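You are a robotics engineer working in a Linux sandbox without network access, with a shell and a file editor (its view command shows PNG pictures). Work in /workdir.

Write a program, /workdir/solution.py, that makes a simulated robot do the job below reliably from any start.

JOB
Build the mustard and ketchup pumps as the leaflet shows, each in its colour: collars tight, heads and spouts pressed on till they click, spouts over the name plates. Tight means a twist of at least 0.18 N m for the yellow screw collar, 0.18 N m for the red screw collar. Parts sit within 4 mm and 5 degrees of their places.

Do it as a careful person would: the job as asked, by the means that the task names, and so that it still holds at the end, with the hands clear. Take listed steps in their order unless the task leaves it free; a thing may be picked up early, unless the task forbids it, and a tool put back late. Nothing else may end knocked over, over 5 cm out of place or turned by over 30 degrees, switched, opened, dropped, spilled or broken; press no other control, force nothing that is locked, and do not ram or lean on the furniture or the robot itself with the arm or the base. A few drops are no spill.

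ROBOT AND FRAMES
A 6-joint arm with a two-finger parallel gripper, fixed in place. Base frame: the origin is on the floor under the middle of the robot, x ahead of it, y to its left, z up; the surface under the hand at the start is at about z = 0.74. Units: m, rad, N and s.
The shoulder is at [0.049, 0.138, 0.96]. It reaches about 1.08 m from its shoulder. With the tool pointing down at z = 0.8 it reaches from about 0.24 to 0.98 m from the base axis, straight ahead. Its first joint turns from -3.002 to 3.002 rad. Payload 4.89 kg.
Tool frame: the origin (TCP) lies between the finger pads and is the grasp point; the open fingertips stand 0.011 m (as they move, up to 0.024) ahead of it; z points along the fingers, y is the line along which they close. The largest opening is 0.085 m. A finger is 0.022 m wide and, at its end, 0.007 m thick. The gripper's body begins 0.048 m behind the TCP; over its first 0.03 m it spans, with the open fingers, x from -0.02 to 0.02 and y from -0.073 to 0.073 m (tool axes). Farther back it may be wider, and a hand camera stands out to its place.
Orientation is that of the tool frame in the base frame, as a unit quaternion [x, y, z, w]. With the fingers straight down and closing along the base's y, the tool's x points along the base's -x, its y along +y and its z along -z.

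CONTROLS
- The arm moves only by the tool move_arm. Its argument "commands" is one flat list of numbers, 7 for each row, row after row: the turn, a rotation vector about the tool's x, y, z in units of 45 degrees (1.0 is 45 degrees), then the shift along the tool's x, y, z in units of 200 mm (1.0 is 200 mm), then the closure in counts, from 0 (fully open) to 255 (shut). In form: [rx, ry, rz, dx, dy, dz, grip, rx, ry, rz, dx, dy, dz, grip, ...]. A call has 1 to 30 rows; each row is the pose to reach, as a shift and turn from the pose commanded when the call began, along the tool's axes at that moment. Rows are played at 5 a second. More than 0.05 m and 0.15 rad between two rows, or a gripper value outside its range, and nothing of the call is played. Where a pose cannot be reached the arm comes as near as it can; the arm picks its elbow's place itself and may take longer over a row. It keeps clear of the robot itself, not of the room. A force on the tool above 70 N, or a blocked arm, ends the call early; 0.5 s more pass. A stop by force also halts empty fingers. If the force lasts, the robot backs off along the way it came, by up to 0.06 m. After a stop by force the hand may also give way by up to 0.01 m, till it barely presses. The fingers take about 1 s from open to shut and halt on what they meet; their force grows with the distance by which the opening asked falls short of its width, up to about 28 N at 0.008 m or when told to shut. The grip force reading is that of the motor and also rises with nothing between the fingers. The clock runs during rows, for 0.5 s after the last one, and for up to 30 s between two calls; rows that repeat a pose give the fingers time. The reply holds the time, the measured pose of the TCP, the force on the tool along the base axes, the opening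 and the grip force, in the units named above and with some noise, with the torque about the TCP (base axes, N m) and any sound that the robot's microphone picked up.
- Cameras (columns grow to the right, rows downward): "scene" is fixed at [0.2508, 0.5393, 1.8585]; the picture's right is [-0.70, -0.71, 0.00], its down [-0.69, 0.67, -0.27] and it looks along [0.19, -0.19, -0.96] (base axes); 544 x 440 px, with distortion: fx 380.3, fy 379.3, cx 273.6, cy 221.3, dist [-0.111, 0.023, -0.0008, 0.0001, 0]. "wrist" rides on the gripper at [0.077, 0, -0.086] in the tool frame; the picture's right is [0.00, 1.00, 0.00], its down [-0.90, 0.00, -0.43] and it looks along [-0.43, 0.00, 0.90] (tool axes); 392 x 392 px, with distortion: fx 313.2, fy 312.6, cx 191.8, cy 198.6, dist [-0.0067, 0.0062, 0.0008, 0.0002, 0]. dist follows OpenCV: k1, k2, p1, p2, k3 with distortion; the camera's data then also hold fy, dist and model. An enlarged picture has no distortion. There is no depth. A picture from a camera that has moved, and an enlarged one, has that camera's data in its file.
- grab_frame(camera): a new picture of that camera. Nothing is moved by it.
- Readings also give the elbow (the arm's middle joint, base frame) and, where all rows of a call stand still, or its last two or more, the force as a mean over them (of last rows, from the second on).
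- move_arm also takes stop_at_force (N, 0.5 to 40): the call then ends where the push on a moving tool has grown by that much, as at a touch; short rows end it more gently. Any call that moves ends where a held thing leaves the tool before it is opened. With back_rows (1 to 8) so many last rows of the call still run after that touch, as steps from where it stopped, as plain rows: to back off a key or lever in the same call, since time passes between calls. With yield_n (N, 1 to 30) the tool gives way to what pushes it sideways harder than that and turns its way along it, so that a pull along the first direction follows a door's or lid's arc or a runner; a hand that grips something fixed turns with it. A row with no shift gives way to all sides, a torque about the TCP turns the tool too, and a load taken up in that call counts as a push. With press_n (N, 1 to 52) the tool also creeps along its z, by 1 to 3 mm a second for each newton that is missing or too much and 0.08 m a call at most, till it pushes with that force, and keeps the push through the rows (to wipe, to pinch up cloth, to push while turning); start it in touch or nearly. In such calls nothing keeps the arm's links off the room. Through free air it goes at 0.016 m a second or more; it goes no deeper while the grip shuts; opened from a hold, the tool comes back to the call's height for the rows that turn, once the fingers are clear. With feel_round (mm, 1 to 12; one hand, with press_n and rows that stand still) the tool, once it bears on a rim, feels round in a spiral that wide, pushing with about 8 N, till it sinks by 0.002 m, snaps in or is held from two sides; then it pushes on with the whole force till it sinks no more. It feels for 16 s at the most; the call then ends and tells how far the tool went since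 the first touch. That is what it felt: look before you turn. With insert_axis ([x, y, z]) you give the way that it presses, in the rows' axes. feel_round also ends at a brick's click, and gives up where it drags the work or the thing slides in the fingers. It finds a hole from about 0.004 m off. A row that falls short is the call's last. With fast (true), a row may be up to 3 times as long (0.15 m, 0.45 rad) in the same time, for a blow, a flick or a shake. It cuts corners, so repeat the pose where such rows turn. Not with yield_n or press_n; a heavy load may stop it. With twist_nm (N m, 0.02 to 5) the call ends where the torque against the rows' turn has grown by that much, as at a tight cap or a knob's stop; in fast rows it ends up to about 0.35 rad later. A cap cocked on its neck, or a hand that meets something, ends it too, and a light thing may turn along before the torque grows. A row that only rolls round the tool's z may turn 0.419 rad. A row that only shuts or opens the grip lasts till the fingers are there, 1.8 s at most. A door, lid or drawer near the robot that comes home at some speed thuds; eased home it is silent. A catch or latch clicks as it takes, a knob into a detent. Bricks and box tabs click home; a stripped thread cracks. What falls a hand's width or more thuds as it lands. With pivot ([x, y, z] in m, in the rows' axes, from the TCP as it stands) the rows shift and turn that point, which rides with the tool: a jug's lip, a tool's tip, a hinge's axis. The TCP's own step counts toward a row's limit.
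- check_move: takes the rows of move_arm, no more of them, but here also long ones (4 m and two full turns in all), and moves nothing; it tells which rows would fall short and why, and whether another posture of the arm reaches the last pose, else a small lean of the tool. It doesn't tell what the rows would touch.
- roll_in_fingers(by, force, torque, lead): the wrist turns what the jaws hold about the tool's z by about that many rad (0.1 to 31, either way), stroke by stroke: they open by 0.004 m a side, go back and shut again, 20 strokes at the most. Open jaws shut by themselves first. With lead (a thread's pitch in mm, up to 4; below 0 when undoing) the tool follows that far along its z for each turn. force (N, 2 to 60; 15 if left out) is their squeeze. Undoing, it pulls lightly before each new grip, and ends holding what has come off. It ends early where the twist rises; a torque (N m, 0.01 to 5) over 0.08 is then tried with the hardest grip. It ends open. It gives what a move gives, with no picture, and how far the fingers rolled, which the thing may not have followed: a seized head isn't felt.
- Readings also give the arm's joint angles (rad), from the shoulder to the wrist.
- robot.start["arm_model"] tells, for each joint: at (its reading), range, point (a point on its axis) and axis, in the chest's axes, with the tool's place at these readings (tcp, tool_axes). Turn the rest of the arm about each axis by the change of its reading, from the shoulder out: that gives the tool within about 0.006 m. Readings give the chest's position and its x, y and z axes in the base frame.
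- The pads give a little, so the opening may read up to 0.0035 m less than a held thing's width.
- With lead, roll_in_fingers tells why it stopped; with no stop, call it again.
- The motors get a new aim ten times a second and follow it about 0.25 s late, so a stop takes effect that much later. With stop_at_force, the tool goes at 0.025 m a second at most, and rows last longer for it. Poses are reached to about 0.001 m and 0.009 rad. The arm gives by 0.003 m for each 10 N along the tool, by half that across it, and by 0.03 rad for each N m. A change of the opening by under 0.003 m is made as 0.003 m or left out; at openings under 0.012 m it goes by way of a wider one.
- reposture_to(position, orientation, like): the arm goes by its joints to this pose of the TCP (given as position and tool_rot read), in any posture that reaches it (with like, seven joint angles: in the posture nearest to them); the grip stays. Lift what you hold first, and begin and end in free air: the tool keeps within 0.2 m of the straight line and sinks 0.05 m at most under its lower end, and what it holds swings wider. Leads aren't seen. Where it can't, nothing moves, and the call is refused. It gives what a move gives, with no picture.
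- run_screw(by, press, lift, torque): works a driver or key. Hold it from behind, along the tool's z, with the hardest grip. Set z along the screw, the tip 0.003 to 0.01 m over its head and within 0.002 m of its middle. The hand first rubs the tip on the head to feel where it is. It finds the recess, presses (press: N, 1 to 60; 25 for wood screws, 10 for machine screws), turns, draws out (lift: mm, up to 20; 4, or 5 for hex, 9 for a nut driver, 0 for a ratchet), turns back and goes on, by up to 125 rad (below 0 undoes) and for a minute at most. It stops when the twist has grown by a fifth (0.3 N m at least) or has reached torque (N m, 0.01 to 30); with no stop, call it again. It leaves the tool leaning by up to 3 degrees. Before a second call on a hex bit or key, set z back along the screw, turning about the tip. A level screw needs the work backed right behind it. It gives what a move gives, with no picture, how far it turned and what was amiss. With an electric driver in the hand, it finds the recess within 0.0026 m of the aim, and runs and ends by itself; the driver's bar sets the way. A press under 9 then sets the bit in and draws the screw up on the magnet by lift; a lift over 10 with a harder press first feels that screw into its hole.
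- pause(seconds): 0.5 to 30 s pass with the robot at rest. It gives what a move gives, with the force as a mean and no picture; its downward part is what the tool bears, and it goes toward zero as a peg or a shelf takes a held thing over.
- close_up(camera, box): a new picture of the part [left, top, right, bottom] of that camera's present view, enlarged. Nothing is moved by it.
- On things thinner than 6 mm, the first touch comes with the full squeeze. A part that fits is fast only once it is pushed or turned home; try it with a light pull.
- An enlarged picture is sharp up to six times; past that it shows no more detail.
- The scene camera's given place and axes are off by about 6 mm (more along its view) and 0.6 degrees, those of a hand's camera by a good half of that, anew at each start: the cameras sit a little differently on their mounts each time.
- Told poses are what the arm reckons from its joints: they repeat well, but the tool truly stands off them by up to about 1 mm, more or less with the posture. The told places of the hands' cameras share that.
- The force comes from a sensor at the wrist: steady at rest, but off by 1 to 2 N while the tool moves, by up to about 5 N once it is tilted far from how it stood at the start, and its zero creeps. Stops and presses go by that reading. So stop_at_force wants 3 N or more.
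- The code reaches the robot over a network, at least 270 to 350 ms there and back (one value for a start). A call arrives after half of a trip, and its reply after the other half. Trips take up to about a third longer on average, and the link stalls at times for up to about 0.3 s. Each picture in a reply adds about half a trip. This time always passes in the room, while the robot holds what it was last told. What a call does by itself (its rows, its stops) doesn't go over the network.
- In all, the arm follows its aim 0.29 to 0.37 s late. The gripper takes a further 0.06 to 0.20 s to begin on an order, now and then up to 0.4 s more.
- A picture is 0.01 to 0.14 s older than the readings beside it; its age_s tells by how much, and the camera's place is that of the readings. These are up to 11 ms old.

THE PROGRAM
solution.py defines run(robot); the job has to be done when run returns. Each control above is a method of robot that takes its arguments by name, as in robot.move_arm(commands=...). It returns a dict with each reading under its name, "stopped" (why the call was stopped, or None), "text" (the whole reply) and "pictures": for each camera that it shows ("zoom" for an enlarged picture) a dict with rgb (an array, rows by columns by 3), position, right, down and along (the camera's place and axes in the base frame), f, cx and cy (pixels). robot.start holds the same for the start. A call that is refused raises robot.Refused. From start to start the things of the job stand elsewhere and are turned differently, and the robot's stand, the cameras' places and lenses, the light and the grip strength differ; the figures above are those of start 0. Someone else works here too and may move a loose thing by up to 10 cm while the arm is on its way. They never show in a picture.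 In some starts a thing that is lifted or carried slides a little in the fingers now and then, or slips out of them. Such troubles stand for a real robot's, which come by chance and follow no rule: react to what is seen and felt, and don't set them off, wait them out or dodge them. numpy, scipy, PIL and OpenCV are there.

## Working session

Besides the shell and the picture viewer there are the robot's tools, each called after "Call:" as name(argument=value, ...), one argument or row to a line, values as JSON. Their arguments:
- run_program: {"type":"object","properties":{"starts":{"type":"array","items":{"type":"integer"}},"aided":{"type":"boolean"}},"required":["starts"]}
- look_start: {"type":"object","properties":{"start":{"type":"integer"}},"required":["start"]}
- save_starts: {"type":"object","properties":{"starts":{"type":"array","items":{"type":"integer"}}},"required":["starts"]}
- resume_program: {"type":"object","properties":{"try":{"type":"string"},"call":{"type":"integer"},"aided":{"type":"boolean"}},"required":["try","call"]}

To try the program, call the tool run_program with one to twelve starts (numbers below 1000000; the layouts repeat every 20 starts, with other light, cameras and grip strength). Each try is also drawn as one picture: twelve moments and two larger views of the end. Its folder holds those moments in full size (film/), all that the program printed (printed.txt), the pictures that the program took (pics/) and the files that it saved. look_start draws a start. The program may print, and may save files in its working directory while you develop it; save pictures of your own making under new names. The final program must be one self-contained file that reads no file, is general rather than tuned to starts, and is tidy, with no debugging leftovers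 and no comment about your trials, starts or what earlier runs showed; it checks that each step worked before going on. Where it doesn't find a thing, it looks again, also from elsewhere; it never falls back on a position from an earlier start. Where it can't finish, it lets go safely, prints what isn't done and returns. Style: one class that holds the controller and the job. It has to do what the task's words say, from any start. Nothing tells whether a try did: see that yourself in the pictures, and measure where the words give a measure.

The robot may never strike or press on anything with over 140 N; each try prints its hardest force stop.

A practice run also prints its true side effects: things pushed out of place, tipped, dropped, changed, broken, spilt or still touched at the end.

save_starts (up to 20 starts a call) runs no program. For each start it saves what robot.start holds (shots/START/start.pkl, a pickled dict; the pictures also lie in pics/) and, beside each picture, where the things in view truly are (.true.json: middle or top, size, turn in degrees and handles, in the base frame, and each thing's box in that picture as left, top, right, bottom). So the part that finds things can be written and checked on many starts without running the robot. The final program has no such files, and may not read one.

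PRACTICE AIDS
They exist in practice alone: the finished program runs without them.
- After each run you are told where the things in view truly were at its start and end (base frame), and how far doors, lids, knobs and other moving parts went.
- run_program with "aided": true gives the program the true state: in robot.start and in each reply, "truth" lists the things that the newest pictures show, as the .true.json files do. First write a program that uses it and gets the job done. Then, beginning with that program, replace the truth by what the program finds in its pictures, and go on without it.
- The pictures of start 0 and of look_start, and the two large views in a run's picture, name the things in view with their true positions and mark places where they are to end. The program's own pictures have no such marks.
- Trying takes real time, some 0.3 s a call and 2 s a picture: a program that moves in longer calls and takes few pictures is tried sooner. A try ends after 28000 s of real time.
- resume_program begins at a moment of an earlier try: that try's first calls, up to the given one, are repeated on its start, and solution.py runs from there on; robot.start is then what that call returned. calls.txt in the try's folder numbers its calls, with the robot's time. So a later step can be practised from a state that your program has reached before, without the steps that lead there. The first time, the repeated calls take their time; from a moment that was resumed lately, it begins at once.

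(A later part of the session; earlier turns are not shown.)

Call:
run_program(
  starts=[104,105,106,109,121,122,127,128,124,125,126,129],
  aided=false,
)

```text
start 104: the program ran to its end; ended at 1021 s after 455 calls; force stops 0; side effects: none; picture: runs/036_start104/film.png
truly, at the start (base frame, m): pump stand middle [0.646, 0.129, 0.771], turned -90.0 degrees; sauce well middle [0.621, 0.357, 0.787], turned -125.0 degrees; yellow pump plate middle [0.459, 0.197, 0.755], turned 75.0 degrees; pump barrel middle [0.796, 0.573, 0.799], turned -110.0 degrees; yellow plunger middle [0.747, 0.4, 0.822], turned -93.0 degrees; sauce well middle [0.638, -0.179, 0.787], turned 9.0 degrees; red pump plate middle [0.454, 0.102, 0.755], turned 82.0 degrees; pump barrel middle [0.778, 0.065, 0.799], turned 144.0 degrees; red plunger middle [0.778, -0.11, 0.822], turned -86.0 degrees; yellow screw collar middle [0.696, 0.623, 0.752], turned 122.0 degrees; yellow pump head middle [0.391, 0.341, 0.753], turned -95.0 degrees; yellow spout middle [0.726, 0.481, 0.788], turned -93.0 degrees; red screw collar middle [0.469, 0.0, 0.752], turned -38.0 degrees; red pump head middle [0.429, -0.072, 0.753], turned -80.0 degrees; red spout middle [0.759, -0.192, 0.788], turned -86.0 degrees
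truly, at the end (base frame, m): pump stand middle [0.646, 0.129, 0.771], turned -90.0 degrees; sauce well middle [0.672, 0.18, 0.797], turned -90.0 degrees; yellow pump plate middle [0.672, 0.18, 0.852], turned -89.0 degrees; sauce well middle [0.672, 0.077, 0.797], turned 89.0 degrees; red pump plate middle [0.672, 0.078, 0.852], turned -91.0 degrees; yellow screw collar middle [0.691, 0.18, 0.87], turned 79.0 degrees; yellow pump head middle [0.691, 0.181, 0.916], turned -124.0 degrees; yellow spout middle [0.616, 0.179, 0.869], turned -90.0 degrees; red screw collar middle [0.691, 0.077, 0.87], turned -34.0 degrees; red pump head middle [0.691, 0.077, 0.916], turned -50.0 degrees; red spout middle [0.616, 0.079, 0.869], turned -92.0 degrees; pump leaflet middle [0.934, 0.154, 0.873], turned -90.0 degrees; drying block middle [0.778, -0.11, 0.757], turned -86.0 degrees
Both pumps are built.

start 105: the program ran to its end; ended at 1051 s after 457 calls; force stops 0; side effects: none; picture: runs/036_start105/film.png
truly, at the start (base frame, m): pump stand middle [0.473, 0.299, 0.771], turned -19.0 degrees; sauce well middle [0.607, 0.654, 0.787], turned 124.0 degrees; yellow pump plate middle [0.387, 0.573, 0.755], turned 36.0 degrees; pump barrel middle [0.625, 0.117, 0.799], turned 105.0 degrees; yellow plunger middle [0.734, 0.437, 0.822], turned -94.0 degrees; sauce well middle [0.676, 0.217, 0.787], turned 10.0 degrees; red pump plate middle [0.375, -0.066, 0.755], turned 70.0 degrees; pump barrel middle [0.493, 0.066, 0.799], turned 11.0 degrees; red plunger middle [0.733, -0.047, 0.822], turned -93.0 degrees; yellow screw collar middle [0.606, 0.532, 0.752], turned -27.0 degrees; yellow pump head middle [0.483, 0.519, 0.753], turned -29.0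 degrees; yellow spout middle [0.715, 0.518, 0.788], turned -94.0 degrees; red screw collar middle [0.449, -0.248, 0.752], turned 49.0 degrees; red pump head middle [0.528, -0.058, 0.753], turned -58.0 degrees; red spout middle [0.704, -0.125, 0.788], turned -93.0 degrees; drying block middle [0.733, -0.047, 0.757], turned -93.0 degrees
truly, at the end (base frame, m): pump stand middle [0.473, 0.299, 0.771], turned -19.0 degrees; sauce well middle [0.433, 0.34, 0.797], turned 162.0 degrees; yellow pump plate middle [0.432, 0.339, 0.852], turned -18.0 degrees; sauce well middle [0.532, 0.307, 0.797], turned -19.0 degrees; red pump plate middle [0.532, 0.307, 0.852], turned -18.0 degrees; yellow screw collar middle [0.438, 0.357, 0.87], turned -48.0 degrees; yellow pump head middle [0.438, 0.358, 0.916], turned -47.0 degrees; yellow spout middle [0.415, 0.286, 0.869], turned -20.0 degrees; red screw collar middle [0.538, 0.325, 0.87], turned 106.0 degrees; red pump head middle [0.538, 0.326, 0.916], turned -17.0 degrees; red spout middle [0.514, 0.254, 0.869], turned -19.0 degrees; drying block middle [0.734, 0.437, 0.757], turned -93.0 degrees; pump leaflet middle [0.896, 0.214, 0.873], turned -92.0 degrees
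Both pumps are built.

start 106: the program ran to its end; ended at 984 s after 446 calls; force stops 0; side effects: none; picture: runs/036_start106/film.png
truly, at the start (base frame, m): pump stand middle [0.611, 0.298, 0.771], turned 2.0 degrees; sauce well middle [0.453, 0.714, 0.787], turned -95.0 degrees; yellow pump plate middle [0.614, 0.763, 0.755], turned 103.0 degrees; pump barrel middle [0.634, 0.432, 0.799], turned -110.0 degrees; yellow plunger middle [0.748, 0.533, 0.822], turned -101.0 degrees; sauce well middle [0.614, 0.094, 0.787], turned 15.0 degrees; red pump plate middle [0.608, -0.043, 0.755], turned 28.0 degrees; pump barrel middle [0.411, -0.031, 0.799], turned -178.0 degrees; red plunger middle [0.754, -0.006, 0.822], turned -71.0 degrees; yellow screw collar middle [0.633, 0.564, 0.752], turned -55.0 degrees; yellow pump head middle [0.55, 0.587, 0.753], turned -9.0 degrees; yellow spout middle [0.74, 0.616, 0.788], turned -101.0 degrees; red screw collar middle [0.444, 0.2, 0.752], turned 43.0 degrees; red pump head middle [0.48, -0.137, 0.753], turned 62.0 degrees; red spout middle [0.756, -0.09, 0.788], turned -71.0 degrees
truly, at the end (base frame, m): pump stand middle [0.611, 0.298, 0.771], turned 2.0 degrees; sauce well middle [0.559, 0.321, 0.797], turned 3.0 degrees; yellow pump plate middle [0.559, 0.321, 0.852], turned 3.0 degrees; sauce well middle [0.663, 0.326, 0.797], turned 2.0 degrees; red pump plate middle [0.664, 0.327, 0.852], turned 3.0 degrees; yellow screw collar middle [0.558, 0.34, 0.87], turned -83.0 degrees; yellow pump head middle [0.558, 0.34, 0.916], turned -21.0 degrees; yellow spout middle [0.563, 0.265, 0.869], turned 4.0 degrees; red screw collar middle [0.663, 0.346, 0.87], turned 30.0 degrees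; red pump head middle [0.662, 0.346, 0.916], turned 123.0 degrees; red spout middle [0.667, 0.271, 0.869], turned 4.0 degrees; pump leaflet middle [0.941, 0.265, 0.873], turned -92.0 degrees; drying block middle [0.748, 0.533, 0.757], turned -101.0 degrees; drying block middle [0.754, -0.006, 0.757], turned -71.0 degrees
Both pumps are built.

start 109: the program ran to its end; ended at 1046 s after 457 calls; force stops 0; side effects: none; picture: runs/036_start109/film.png
truly, at the start (base frame, m): pump stand middle [0.763, 0.14, 0.771], turned -90.0 degrees; sauce well middle [0.572, 0.331, 0.787], turned 8.0 degrees; yellow pump plate middle [0.817, 0.563, 0.755], turned -80.0 degrees; pump barrel middle [0.897, 0.073, 0.799], turned 83.0 degrees; yellow plunger middle [0.851, 0.379, 0.822], turned -90.0 degrees; sauce well middle [0.574, 0.059, 0.787], turned 65.0 degrees; red pump plate middle [0.558, -0.113, 0.755], turned -17.0 degrees; pump barrel middle [0.935, -0.266, 0.799], turned 65.0 degrees; red plunger middle [0.811, -0.173, 0.822], turned -83.0 degrees; yellow screw collar middle [0.694, 0.354, 0.752], turned 175.0 degrees; yellow pump head middle [0.488, 0.544, 0.753], turned -180.0 degrees; yellow spout middle [0.826, 0.459, 0.788], turned -90.0 degrees; red screw collar middle [0.695, -0.032, 0.752], turned -139.0 degrees; red pump head middle [0.765, -0.002, 0.753], turned 6.0 degrees; red spout middle [0.797, -0.256, 0.788], turned -83.0 degrees
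truly, at the end (base frame, m): pump stand middle [0.763, 0.14, 0.771], turned -90.0 degrees; sauce well middle [0.788, 0.192, 0.797], turned -90.0 degrees; yellow pump plate middle [0.788, 0.191, 0.852], turned -90.0 degrees; sauce well middle [0.788, 0.088, 0.797], turned 91.0 degrees; red pump plate middle [0.787, 0.089, 0.852], turned -89.0 degrees; yellow screw collar middle [0.807, 0.191, 0.87], turned 144.0 degrees; yellow pump head middle [0.807, 0.191, 0.916], turned 151.0 degrees; yellow spout middle [0.732, 0.191, 0.869], turned -89.0 degrees; red screw collar middle [0.806, 0.089, 0.87], turned -151.0 degrees; red pump head middle [0.807, 0.089, 0.916], turned -41.0 degrees; red spout middle [0.731, 0.088, 0.869], turned -89.0 degrees; pump leaflet middle [1.033, 0.122, 0.873], turned -91.0 degrees; drying block middle [0.811, -0.173, 0.757], turned -83.0 degrees; drying block middle [0.851, 0.379, 0.757], turned -90.0 degrees
Both pumps are built.

start 121: the program ran to its end; ended at 1045 s after 455 calls; force stops 0; side effects: none; picture: runs/036_start121/film.png
truly, at the start (base frame, m): pump stand middle [0.608, 0.219, 0.771], turned 0.0 degrees; sauce well middle [0.58, 0.471, 0.787], turned -171.0 degrees; yellow pump plate middle [0.445, 0.497, 0.755], turned 7.0 degrees; pump barrel middle [0.897, 0.414, 0.799], turned 104.0 degrees; yellow plunger middle [0.717, 0.5, 0.822], turned -122.0 degrees; sauce well middle [0.558, 0.056, 0.787], turned 92.0 degrees; red pump plate middle [0.636, -0.25, 0.755], turned 4.0 degrees; pump barrel middle [0.416, -0.045, 0.799], turned -76.0 degrees; red plunger middle [0.68, -0.018, 0.822], turned -76.0 degrees; yellow screw collar middle [0.775, 0.671, 0.752], turned 23.0 degrees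; yellow pump head middle [0.62, 0.702, 0.753], turned 128.0 degrees; yellow spout middle [0.739, 0.58, 0.788], turned -122.0 degrees; red screw collar middle [0.554, -0.178, 0.752], turned 8.0 degrees; red pump head middle [0.745, -0.204, 0.753], turned 16.0 degrees; red spout middle [0.676, -0.101, 0.788], turned -76.0 degrees
truly, at the end (base frame, m): pump stand middle [0.608, 0.219, 0.771], turned 0.0 degrees; sauce well middle [0.557, 0.245, 0.797], turned 180.0 degrees; yellow pump plate middle [0.557, 0.246, 0.852], turned 0.0 degrees; sauce well middle [0.66, 0.244, 0.797], turned 179.0 degrees; red pump plate middle [0.661, 0.245, 0.852], turned -1.0 degrees; yellow screw collar middle [0.557, 0.265, 0.87], turned -3.0 degrees; yellow pump head middle [0.557, 0.265, 0.916], turned 98.0 degrees; yellow spout middle [0.558, 0.19, 0.869], turned 1.0 degrees; red screw collar middle [0.661, 0.264, 0.87], turned 45.0 degrees; red pump head middle [0.661, 0.264, 0.916], turned 63.0 degrees; red spout middle [0.66, 0.189, 0.869], turned -1.0 degrees; pump leaflet middle [0.893, 0.113, 0.873], turned -86.0 degrees; drying block middle [0.68, -0.018, 0.757], turned -76.0 degrees; drying block middle [0.717, 0.5, 0.757], turned -122.0 degrees
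Both pumps are built.

start 122: the program ran to its end; ended at 1075 s after 479 calls; force stops 0; side effects: none; picture: runs/036_start122/film.png
truly, at the start (base frame, m): pump stand middle [0.657, 0.209, 0.771], turned 91.0 degrees; sauce well middle [0.397, 0.224, 0.787], turned -168.0 degrees; yellow pump plate middle [0.443, 0.617, 0.755], turned -100.0 degrees; pump barrel middle [0.6, 0.663, 0.799], turned 77.0 degrees; yellow plunger middle [0.665, 0.445, 0.822], turned -85.0 degrees; sauce well middle [0.309, 0.044, 0.787], turned 105.0 degrees; red pump plate middle [0.548, -0.023, 0.755], turned -46.0 degrees; pump barrel middle [0.598, -0.142, 0.799], turned 74.0 degrees; red plunger middle [0.705, -0.06, 0.822], turned -67.0 degrees; yellow screw collar middle [0.83, 0.491, 0.752], turned 126.0 degrees; yellow pump head middle [0.494, 0.431, 0.753], turned -94.0 degrees; yellow spout middle [0.634, 0.523, 0.788], turned -85.0 degrees; red screw collar middle [0.576, -0.22, 0.752], turned -178.0 degrees; red pump head middle [0.499, 0.147, 0.753], turned 26.0 degrees; red spout middle [0.713, -0.144, 0.788], turned -67.0 degrees; drying block middle [0.665, 0.445, 0.757], turned -85.0 degrees
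truly, at the end (base frame, m): pump stand middle [0.657, 0.209, 0.771], turned 91.0 degrees; sauce well middle [0.633, 0.157, 0.797], turned 91.0 degrees; yellow pump plate middle [0.633, 0.158, 0.852], turned 91.0 degrees; sauce well middle [0.631, 0.261, 0.797], turned 90.0 degrees; red pump plate middle [0.631, 0.261, 0.852], turned 91.0 degrees; yellow screw collar middle [0.614, 0.157, 0.87], turned 82.0 degrees; yellow pump head middle [0.614, 0.157, 0.916], turned -124.0 degrees; yellow spout middle [0.689, 0.159, 0.869], turned 91.0 degrees; red screw collar middle [0.612, 0.261, 0.87], turned -151.0 degrees; red pump head middle [0.612, 0.261, 0.916], turned 42.0 degrees; red spout middle [0.687, 0.263, 0.869], turned 92.0 degrees; pump leaflet middle [0.899, 0.122, 0.873], turned -91.0 degrees; drying block middle [0.665, 0.445, 0.757], turned -85.0 degrees; drying block middle [0.705, -0.06, 0.757], turned -67.0 degrees
Both pumps are built.

start 127: the program ran to its end; ended at 1007 s after 461 calls; force stops 0; side effects: none; picture: runs/036_start127/film.png
truly, at the start (base frame, m): pump stand middle [0.845, 0.061, 0.771], turned -84.0 degrees; sauce well middle [0.576, 0.09, 0.787], turned 75.0 degrees; yellow pump plate middle [0.77, 0.32, 0.755], turned -3.0 degrees; pump barrel middle [0.798, 0.485, 0.799], turned 19.0 degrees; yellow plunger middle [0.903, 0.353, 0.822], turned -97.0 degrees; sauce well middle [0.6, -0.057, 0.787], turned -108.0 degrees; red pump plate middle [0.727, -0.236, 0.755], turned 84.0 degrees; pump barrel middle [0.701, -0.152, 0.799], turned -29.0 degrees; red plunger middle [0.854, -0.229, 0.822], turned -97.0 degrees; yellow screw collar middle [0.68, 0.391, 0.752], turned 29.0 degrees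; yellow pump head middle [0.729, 0.495, 0.753], turned -36.0 degrees; yellow spout middle [0.888, 0.436, 0.788], turned -97.0 degrees; red screw collar middle [0.772, -0.425, 0.752], turned 158.0 degrees; red pump head middle [0.999, -0.281, 0.753], turned -130.0 degrees; red spout middle [0.82, -0.305, 0.788], turned -97.0 degrees; drying block middle [0.854, -0.229, 0.757], turned -97.0 degrees
truly, at the end (base frame, m): pump stand middle [0.845, 0.061, 0.771], turned -84.0 degrees; sauce well middle [0.866, 0.115, 0.797], turned 95.0 degrees; yellow pump plate middle [0.866, 0.116, 0.852], turned -85.0 degrees; sauce well middle [0.876, 0.012, 0.797], turned -85.0 degrees; red pump plate middle [0.877, 0.012, 0.852], turned -84.0 degrees; yellow screw collar middle [0.885, 0.117, 0.87], turned -13.0 degrees; yellow pump head middle [0.885, 0.118, 0.916], turned -61.0 degrees; yellow spout middle [0.81, 0.111, 0.869], turned -85.0 degrees; red screw collar middle [0.896, 0.014, 0.87], turned 168.0 degrees; red pump head middle [0.896, 0.015, 0.916], turned -110.0 degrees; red spout middle [0.821, 0.007, 0.869], turned -85.0 degrees; pump leaflet middle [1.083, 0.078, 0.873], turned -88.0 degrees; drying block middle [0.854, -0.229, 0.757], turned -97.0 degrees
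Both pumps are built.

start 128: the program ran to its end; ended at 1177 s after 515 calls; force stops 0; side effects: none; picture: runs/036_start128/film.png
truly, at the start (base frame, m): pump stand middle [0.794, 0.187, 0.771], turned -143.0 degrees; sauce well middle [0.569, 0.343, 0.787], turned 170.0 degrees; yellow pump plate middle [0.856, 0.699, 0.755], turned 111.0 degrees; pump barrel middle [0.751, 0.463, 0.799], turned -140.0 degrees; yellow plunger middle [0.846, 0.475, 0.822], turned -86.0 degrees; sauce well middle [0.525, 0.005, 0.787], turned -17.0 degrees; red pump plate middle [0.647, -0.048, 0.755], turned -6.0 degrees; pump barrel middle [0.964, -0.052, 0.799], turned -167.0 degrees; red plunger middle [0.824, -0.083, 0.822], turned -83.0 degrees; yellow screw collar middle [0.548, 0.456, 0.752], turned -5.0 degrees; yellow pump head middle [0.652, 0.411, 0.753], turned 106.0 degrees; yellow spout middle [0.816, 0.553, 0.788], turned -86.0 degrees; red screw collar middle [0.614, -0.197, 0.752], turned 72.0 degrees; red pump head middle [0.563, 0.099, 0.753], turned -175.0 degrees; red spout middle [0.809, -0.166, 0.788], turned -83.0 degrees
truly, at the end (base frame, m): pump stand middle [0.794, 0.187, 0.771], turned -143.0 degrees; sauce well middle [0.851, 0.198, 0.797], turned 36.0 degrees; yellow pump plate middle [0.851, 0.198, 0.852], turned -144.0 degrees; sauce well middle [0.767, 0.136, 0.797], turned 37.0 degrees; red pump plate middle [0.767, 0.136, 0.852], turned -142.0 degrees; yellow screw collar middle [0.863, 0.182, 0.87], turned -39.0 degrees; yellow pump head middle [0.862, 0.182, 0.916], turned 87.0 degrees; yellow spout middle [0.818, 0.242, 0.869], turned -142.0 degrees; red screw collar middle [0.779, 0.121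, 0.87], turned 97.0 degrees; red pump head middle [0.78, 0.121, 0.916], turned 176.0 degrees; red spout middle [0.733, 0.18, 0.869], turned -143.0 degrees; pump leaflet middle [1.045, 0.21, 0.873], turned -91.0 degrees; drying block middle [0.824, -0.084, 0.757], turned -83.0 degrees; drying block middle [0.846, 0.474, 0.757], turned -86.0 degrees
yellow head: the head is not where it was expected
Both pumps are built.

start 124: the program ran to its end; ended at 1023 s after 463 calls; force stops 0; side effects: none; picture: runs/036_start124/film.png
truly, at the start (base frame, m): pump stand middle [0.646, 0.129, 0.771], turned -90.0 degrees; sauce well middle [0.621, 0.357, 0.787], turned -125.0 degrees; yellow pump plate middle [0.459, 0.197, 0.755], turned 75.0 degrees; pump barrel middle [0.796, 0.573, 0.799], turned -110.0 degrees; yellow plunger middle [0.747, 0.4, 0.822], turned -93.0 degrees; sauce well middle [0.638, -0.179, 0.787], turned 9.0 degrees; red pump plate middle [0.454, 0.102, 0.755], turned 82.0 degrees; pump barrel middle [0.778, 0.065, 0.799], turned 144.0 degrees; red plunger middle [0.778, -0.11, 0.822], turned -86.0 degrees; yellow screw collar middle [0.696, 0.623, 0.752], turned 122.0 degrees; yellow pump head middle [0.391, 0.341, 0.753], turned -95.0 degrees; yellow spout middle [0.726, 0.481, 0.788], turned -93.0 degrees; red screw collar middle [0.469, 0.0, 0.752], turned -38.0 degrees; red pump head middle [0.429, -0.072, 0.753], turned -80.0 degrees; red spout middle [0.759, -0.192, 0.788], turned -86.0 degrees; drying block middle [0.778, -0.11, 0.757], turned -86.0 degrees
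truly, at the end (base frame, m): pump stand middle [0.646, 0.129, 0.771], turned -90.0 degrees; sauce well middle [0.673, 0.18, 0.797], turned -90.0 degrees; yellow pump plate middle [0.673, 0.18, 0.852], turned -90.0 degrees; red pump plate middle [0.672, 0.077, 0.852], turned -90.0 degrees; yellow screw collar middle [0.692, 0.18, 0.87], turned 81.0 degrees; yellow pump head middle [0.692, 0.181, 0.916], turned -126.0 degrees; yellow spout middle [0.618, 0.18, 0.869], turned -90.0 degrees; red screw collar middle [0.691, 0.077, 0.87], turned -35.0 degrees; red pump head middle [0.691, 0.077, 0.916], turned -51.0 degrees; red spout middle [0.616, 0.078, 0.869], turned -91.0 degrees; drying block middle [0.778, -0.11, 0.757], turned -86.0 degrees; pump leaflet middle [0.934, 0.154, 0.873], turned -90.0 degrees
Both pumps are built.

start 125: the program ran to its end; ended at 1061 s after 464 calls; force stops 0; side effects: none; picture: runs/036_start125/film.png
truly, at the start (base frame, m): pump stand middle [0.473, 0.299, 0.771], turned -19.0 degrees; sauce well middle [0.607, 0.654, 0.787], turned 124.0 degrees; yellow pump plate middle [0.387, 0.573, 0.755], turned 36.0 degrees; pump barrel middle [0.625, 0.117, 0.799], turned 105.0 degrees; yellow plunger middle [0.734, 0.437, 0.822], turned -94.0 degrees; sauce well middle [0.676, 0.217, 0.787], turned 10.0 degrees; red pump plate middle [0.375, -0.066, 0.755], turned 70.0 degrees; pump barrel middle [0.493, 0.066, 0.799], turned 11.0 degrees; red plunger middle [0.733, -0.047, 0.822], turned -93.0 degrees; yellow screw collar middle [0.606, 0.532, 0.752], turned -27.0 degrees; yellow pump head middle [0.483, 0.519, 0.753], turned -29.0 degrees; yellow spout middle [0.715, 0.518, 0.788], turned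 -94.0 degrees; red screw collar middle [0.449, -0.248, 0.752], turned 49.0 degrees; red pump head middle [0.528, -0.058, 0.753], turned -58.0 degrees; red spout middle [0.704, -0.125, 0.788], turned -93.0 degrees; drying block middle [0.733, -0.047, 0.757], turned -93.0 degrees
truly, at the end (base frame, m): pump stand middle [0.473, 0.299, 0.771], turned -19.0 degrees; sauce well middle [0.433, 0.34, 0.797], turned 161.0 degrees; yellow pump plate middle [0.434, 0.34, 0.852], turned -18.0 degrees; sauce well middle [0.531, 0.306, 0.797], turned -19.0 degrees; red pump plate middle [0.531, 0.306, 0.852], turned -18.0 degrees; yellow screw collar middle [0.44, 0.358, 0.87], turned -46.0 degrees; yellow pump head middle [0.44, 0.358, 0.916], turned -49.0 degrees; yellow spout middle [0.416, 0.287, 0.869], turned -19.0 degrees; red screw collar middle [0.537, 0.324, 0.87], turned 105.0 degrees; red pump head middle [0.537, 0.324, 0.916], turned -17.0 degrees; red spout middle [0.515, 0.252, 0.869], turned -16.0 degrees; drying block middle [0.734, 0.437, 0.757], turned -94.0 degrees; pump leaflet middle [0.896, 0.214, 0.873], turned -92.0 degrees
Both pumps are built.

start 126: the program ran to its end; ended at 991 s after 458 calls; force stops 0; side effects: none; picture: runs/036_start126/film.png
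truly, at the start (base frame, m): pump stand middle [0.611, 0.298, 0.771], turned 2.0 degrees; sauce well middle [0.453, 0.714, 0.787], turned -95.0 degrees; yellow pump plate middle [0.614, 0.763, 0.755], turned 103.0 degrees; pump barrel middle [0.634, 0.432, 0.799], turned -110.0 degrees; yellow plunger middle [0.748, 0.533, 0.822], turned -101.0 degrees; sauce well middle [0.614, 0.094, 0.787], turned 15.0 degrees; red pump plate middle [0.608, -0.043, 0.755], turned 28.0 degrees; red plunger middle [0.754, -0.006, 0.822], turned -71.0 degrees; yellow screw collar middle [0.633, 0.564, 0.752], turned -55.0 degrees; yellow pump head middle [0.55, 0.587, 0.753], turned -9.0 degrees; yellow spout middle [0.74, 0.616, 0.788], turned -101.0 degrees; red screw collar middle [0.444, 0.2, 0.752], turned 43.0 degrees; red pump head middle [0.48, -0.137, 0.753], turned 62.0 degrees; red spout middle [0.756, -0.09, 0.788], turned -71.0 degrees
truly, at the end (base frame, m): pump stand middle [0.611, 0.298, 0.771], turned 2.0 degrees; sauce well middle [0.559, 0.321, 0.797], turned 2.0 degrees; yellow pump plate middle [0.559, 0.321, 0.852], turned 3.0 degrees; sauce well middle [0.663, 0.326, 0.797], turned 2.0 degrees; red pump plate middle [0.662, 0.326, 0.852], turned 2.0 degrees; yellow screw collar middle [0.558, 0.34, 0.87], turned -83.0 degrees; yellow pump head middle [0.558, 0.341, 0.916], turned -21.0 degrees; yellow spout middle [0.562, 0.265, 0.869], turned 3.0 degrees; red screw collar middle [0.662, 0.345, 0.87], turned 28.0 degrees; red pump head middle [0.661, 0.345, 0.916], turned 124.0 degrees; red spout middle [0.664, 0.27, 0.869], turned 2.0 degrees; pump leaflet middle [0.941, 0.265, 0.873], turned -92.0 degrees; drying block middle [0.748, 0.532, 0.757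], turned -101.0 degrees; drying block middle [0.754, -0.006, 0.757], turned -71.0 degrees
Both pumps are built.

start 129: the program ran to its end; ended at 1096 s after 494 calls; force stops 0; side effects: none; picture: runs/036_start129/film.png
truly, at the start (base frame, m): pump stand middle [0.763, 0.14, 0.771], turned -90.0 degrees; sauce well middle [0.572, 0.331, 0.787], turned 8.0 degrees; yellow pump plate middle [0.817, 0.563, 0.755], turned -80.0 degrees; pump barrel middle [0.897, 0.073, 0.799], turned 83.0 degrees; yellow plunger middle [0.851, 0.379, 0.822], turned -90.0 degrees; sauce well middle [0.574, 0.059, 0.787], turned 65.0 degrees; red pump plate middle [0.558, -0.113, 0.755], turned -17.0 degrees; pump barrel middle [0.935, -0.266, 0.799], turned 65.0 degrees; red plunger middle [0.811, -0.173, 0.822], turned -83.0 degrees; yellow screw collar middle [0.694, 0.354, 0.752], turned 175.0 degrees; yellow pump head middle [0.488, 0.544, 0.753], turned -180.0 degrees; yellow spout middle [0.826, 0.459, 0.788], turned -90.0 degrees; red screw collar middle [0.695, -0.032, 0.752], turned -139.0 degrees; red pump head middle [0.765, -0.002, 0.753], turned 6.0 degrees; red spout middle [0.797, -0.256, 0.788], turned -83.0 degrees
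truly, at the end (base frame, m): pump stand middle [0.763, 0.14, 0.771], turned -90.0 degrees; sauce well middle [0.787, 0.192, 0.797], turned -90.0 degrees; yellow pump plate middle [0.787, 0.192, 0.852], turned -90.0 degrees; sauce well middle [0.788, 0.088, 0.797], turned 89.0 degrees; red pump plate middle [0.787, 0.088, 0.852], turned -90.0 degrees; yellow screw collar middle [0.806, 0.192, 0.87], turned 144.0 degrees; yellow pump head middle [0.805, 0.192, 0.916], turned 150.0 degrees; yellow spout middle [0.731, 0.192, 0.869], turned -90.0 degrees; red screw collar middle [0.806, 0.088, 0.87], turned -149.0 degrees; red pump head middle [0.807, 0.088, 0.916], turned -40.0 degrees; red spout middle [0.731, 0.089, 0.869], turned -91.0 degrees; pump leaflet middle [1.033, 0.122, 0.873], turned -91.0 degrees; drying block middle [0.811, -0.173, 0.757], turned -83.0 degrees; drying block middle [0.851, 0.379, 0.757], turned -90.0 degrees
yellow well: the well is not where it was expected
Both pumps are built.
```

```bash
cd /workdir && wc -l solution.py && python3 -m py_compile solution.py && echo compiled && grep -nE "open\(|pickle|np\.load|imread|imwrite|truth|\.save\(" solution.py; grep -nE "^class |^def " solution.py; ls -d */ | head -50; ls -la solution.py
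```

```text
1640 solution.py
compiled
34:def pose(position=(0, 0, 0), turn=(0, 0, 0)):
42:def yawed(angle):
46:def pitched(angle):
50:def lifted(frame, height):
54:def backed(tool, distance):
58:def upright(tool):
64:def inverse(frame):
68:def turn_of(frame):
72:def yaw_of(frame):
76:def angle_between(a, b):
80:def unit(vectors):
84:def carried(frame, points):
89:def ring(z, diameter, y=0):
96:def line(start, end):
104:def outline(*corners):
108:def oblong(z, width, length, x=0, y=0):
113:def box(z0, z1, width, length, x=0, y=0, corner=0, paint=None):
119:def drum(z0, z1, diameter, y=0, paint=None):
123:def skin(solids, spacing):
137:def distance_to(solids, frame, points):
152:def shape(edges, solids, tubes=(), period=2 * np.pi, soft_edges=(), hollows=()):
246:def step(parent, mouth, seat, stroke, slack, click=False):
278:def thing_at(kind, colour, frame, merit=0.0):
283:def by_merit(guesses):
287:def resting(kind, turn, height=0.0):
294:def ways_to_lie(kind, inclines, height=0):
301:def distance_from(thing, points):
308:def finger_reach(opening):
314:def fingers(opening):
324:def hand_skin(opening):
332:def arm_at(tools):
365:def paint_of(rgb):
376:class PumpBuilder:
1639:def run(robot):
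__pycache__/
pics/
runs/
shots/
src/
src_bak1/
src_bak2/
src_bak3/
src_bak4/
src_bak5/
src_bak6/
src_bak7/
src_bak8/
start0/
v/
-rw-r--r-- 1 agent agent 83496 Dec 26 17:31 solution.py
```

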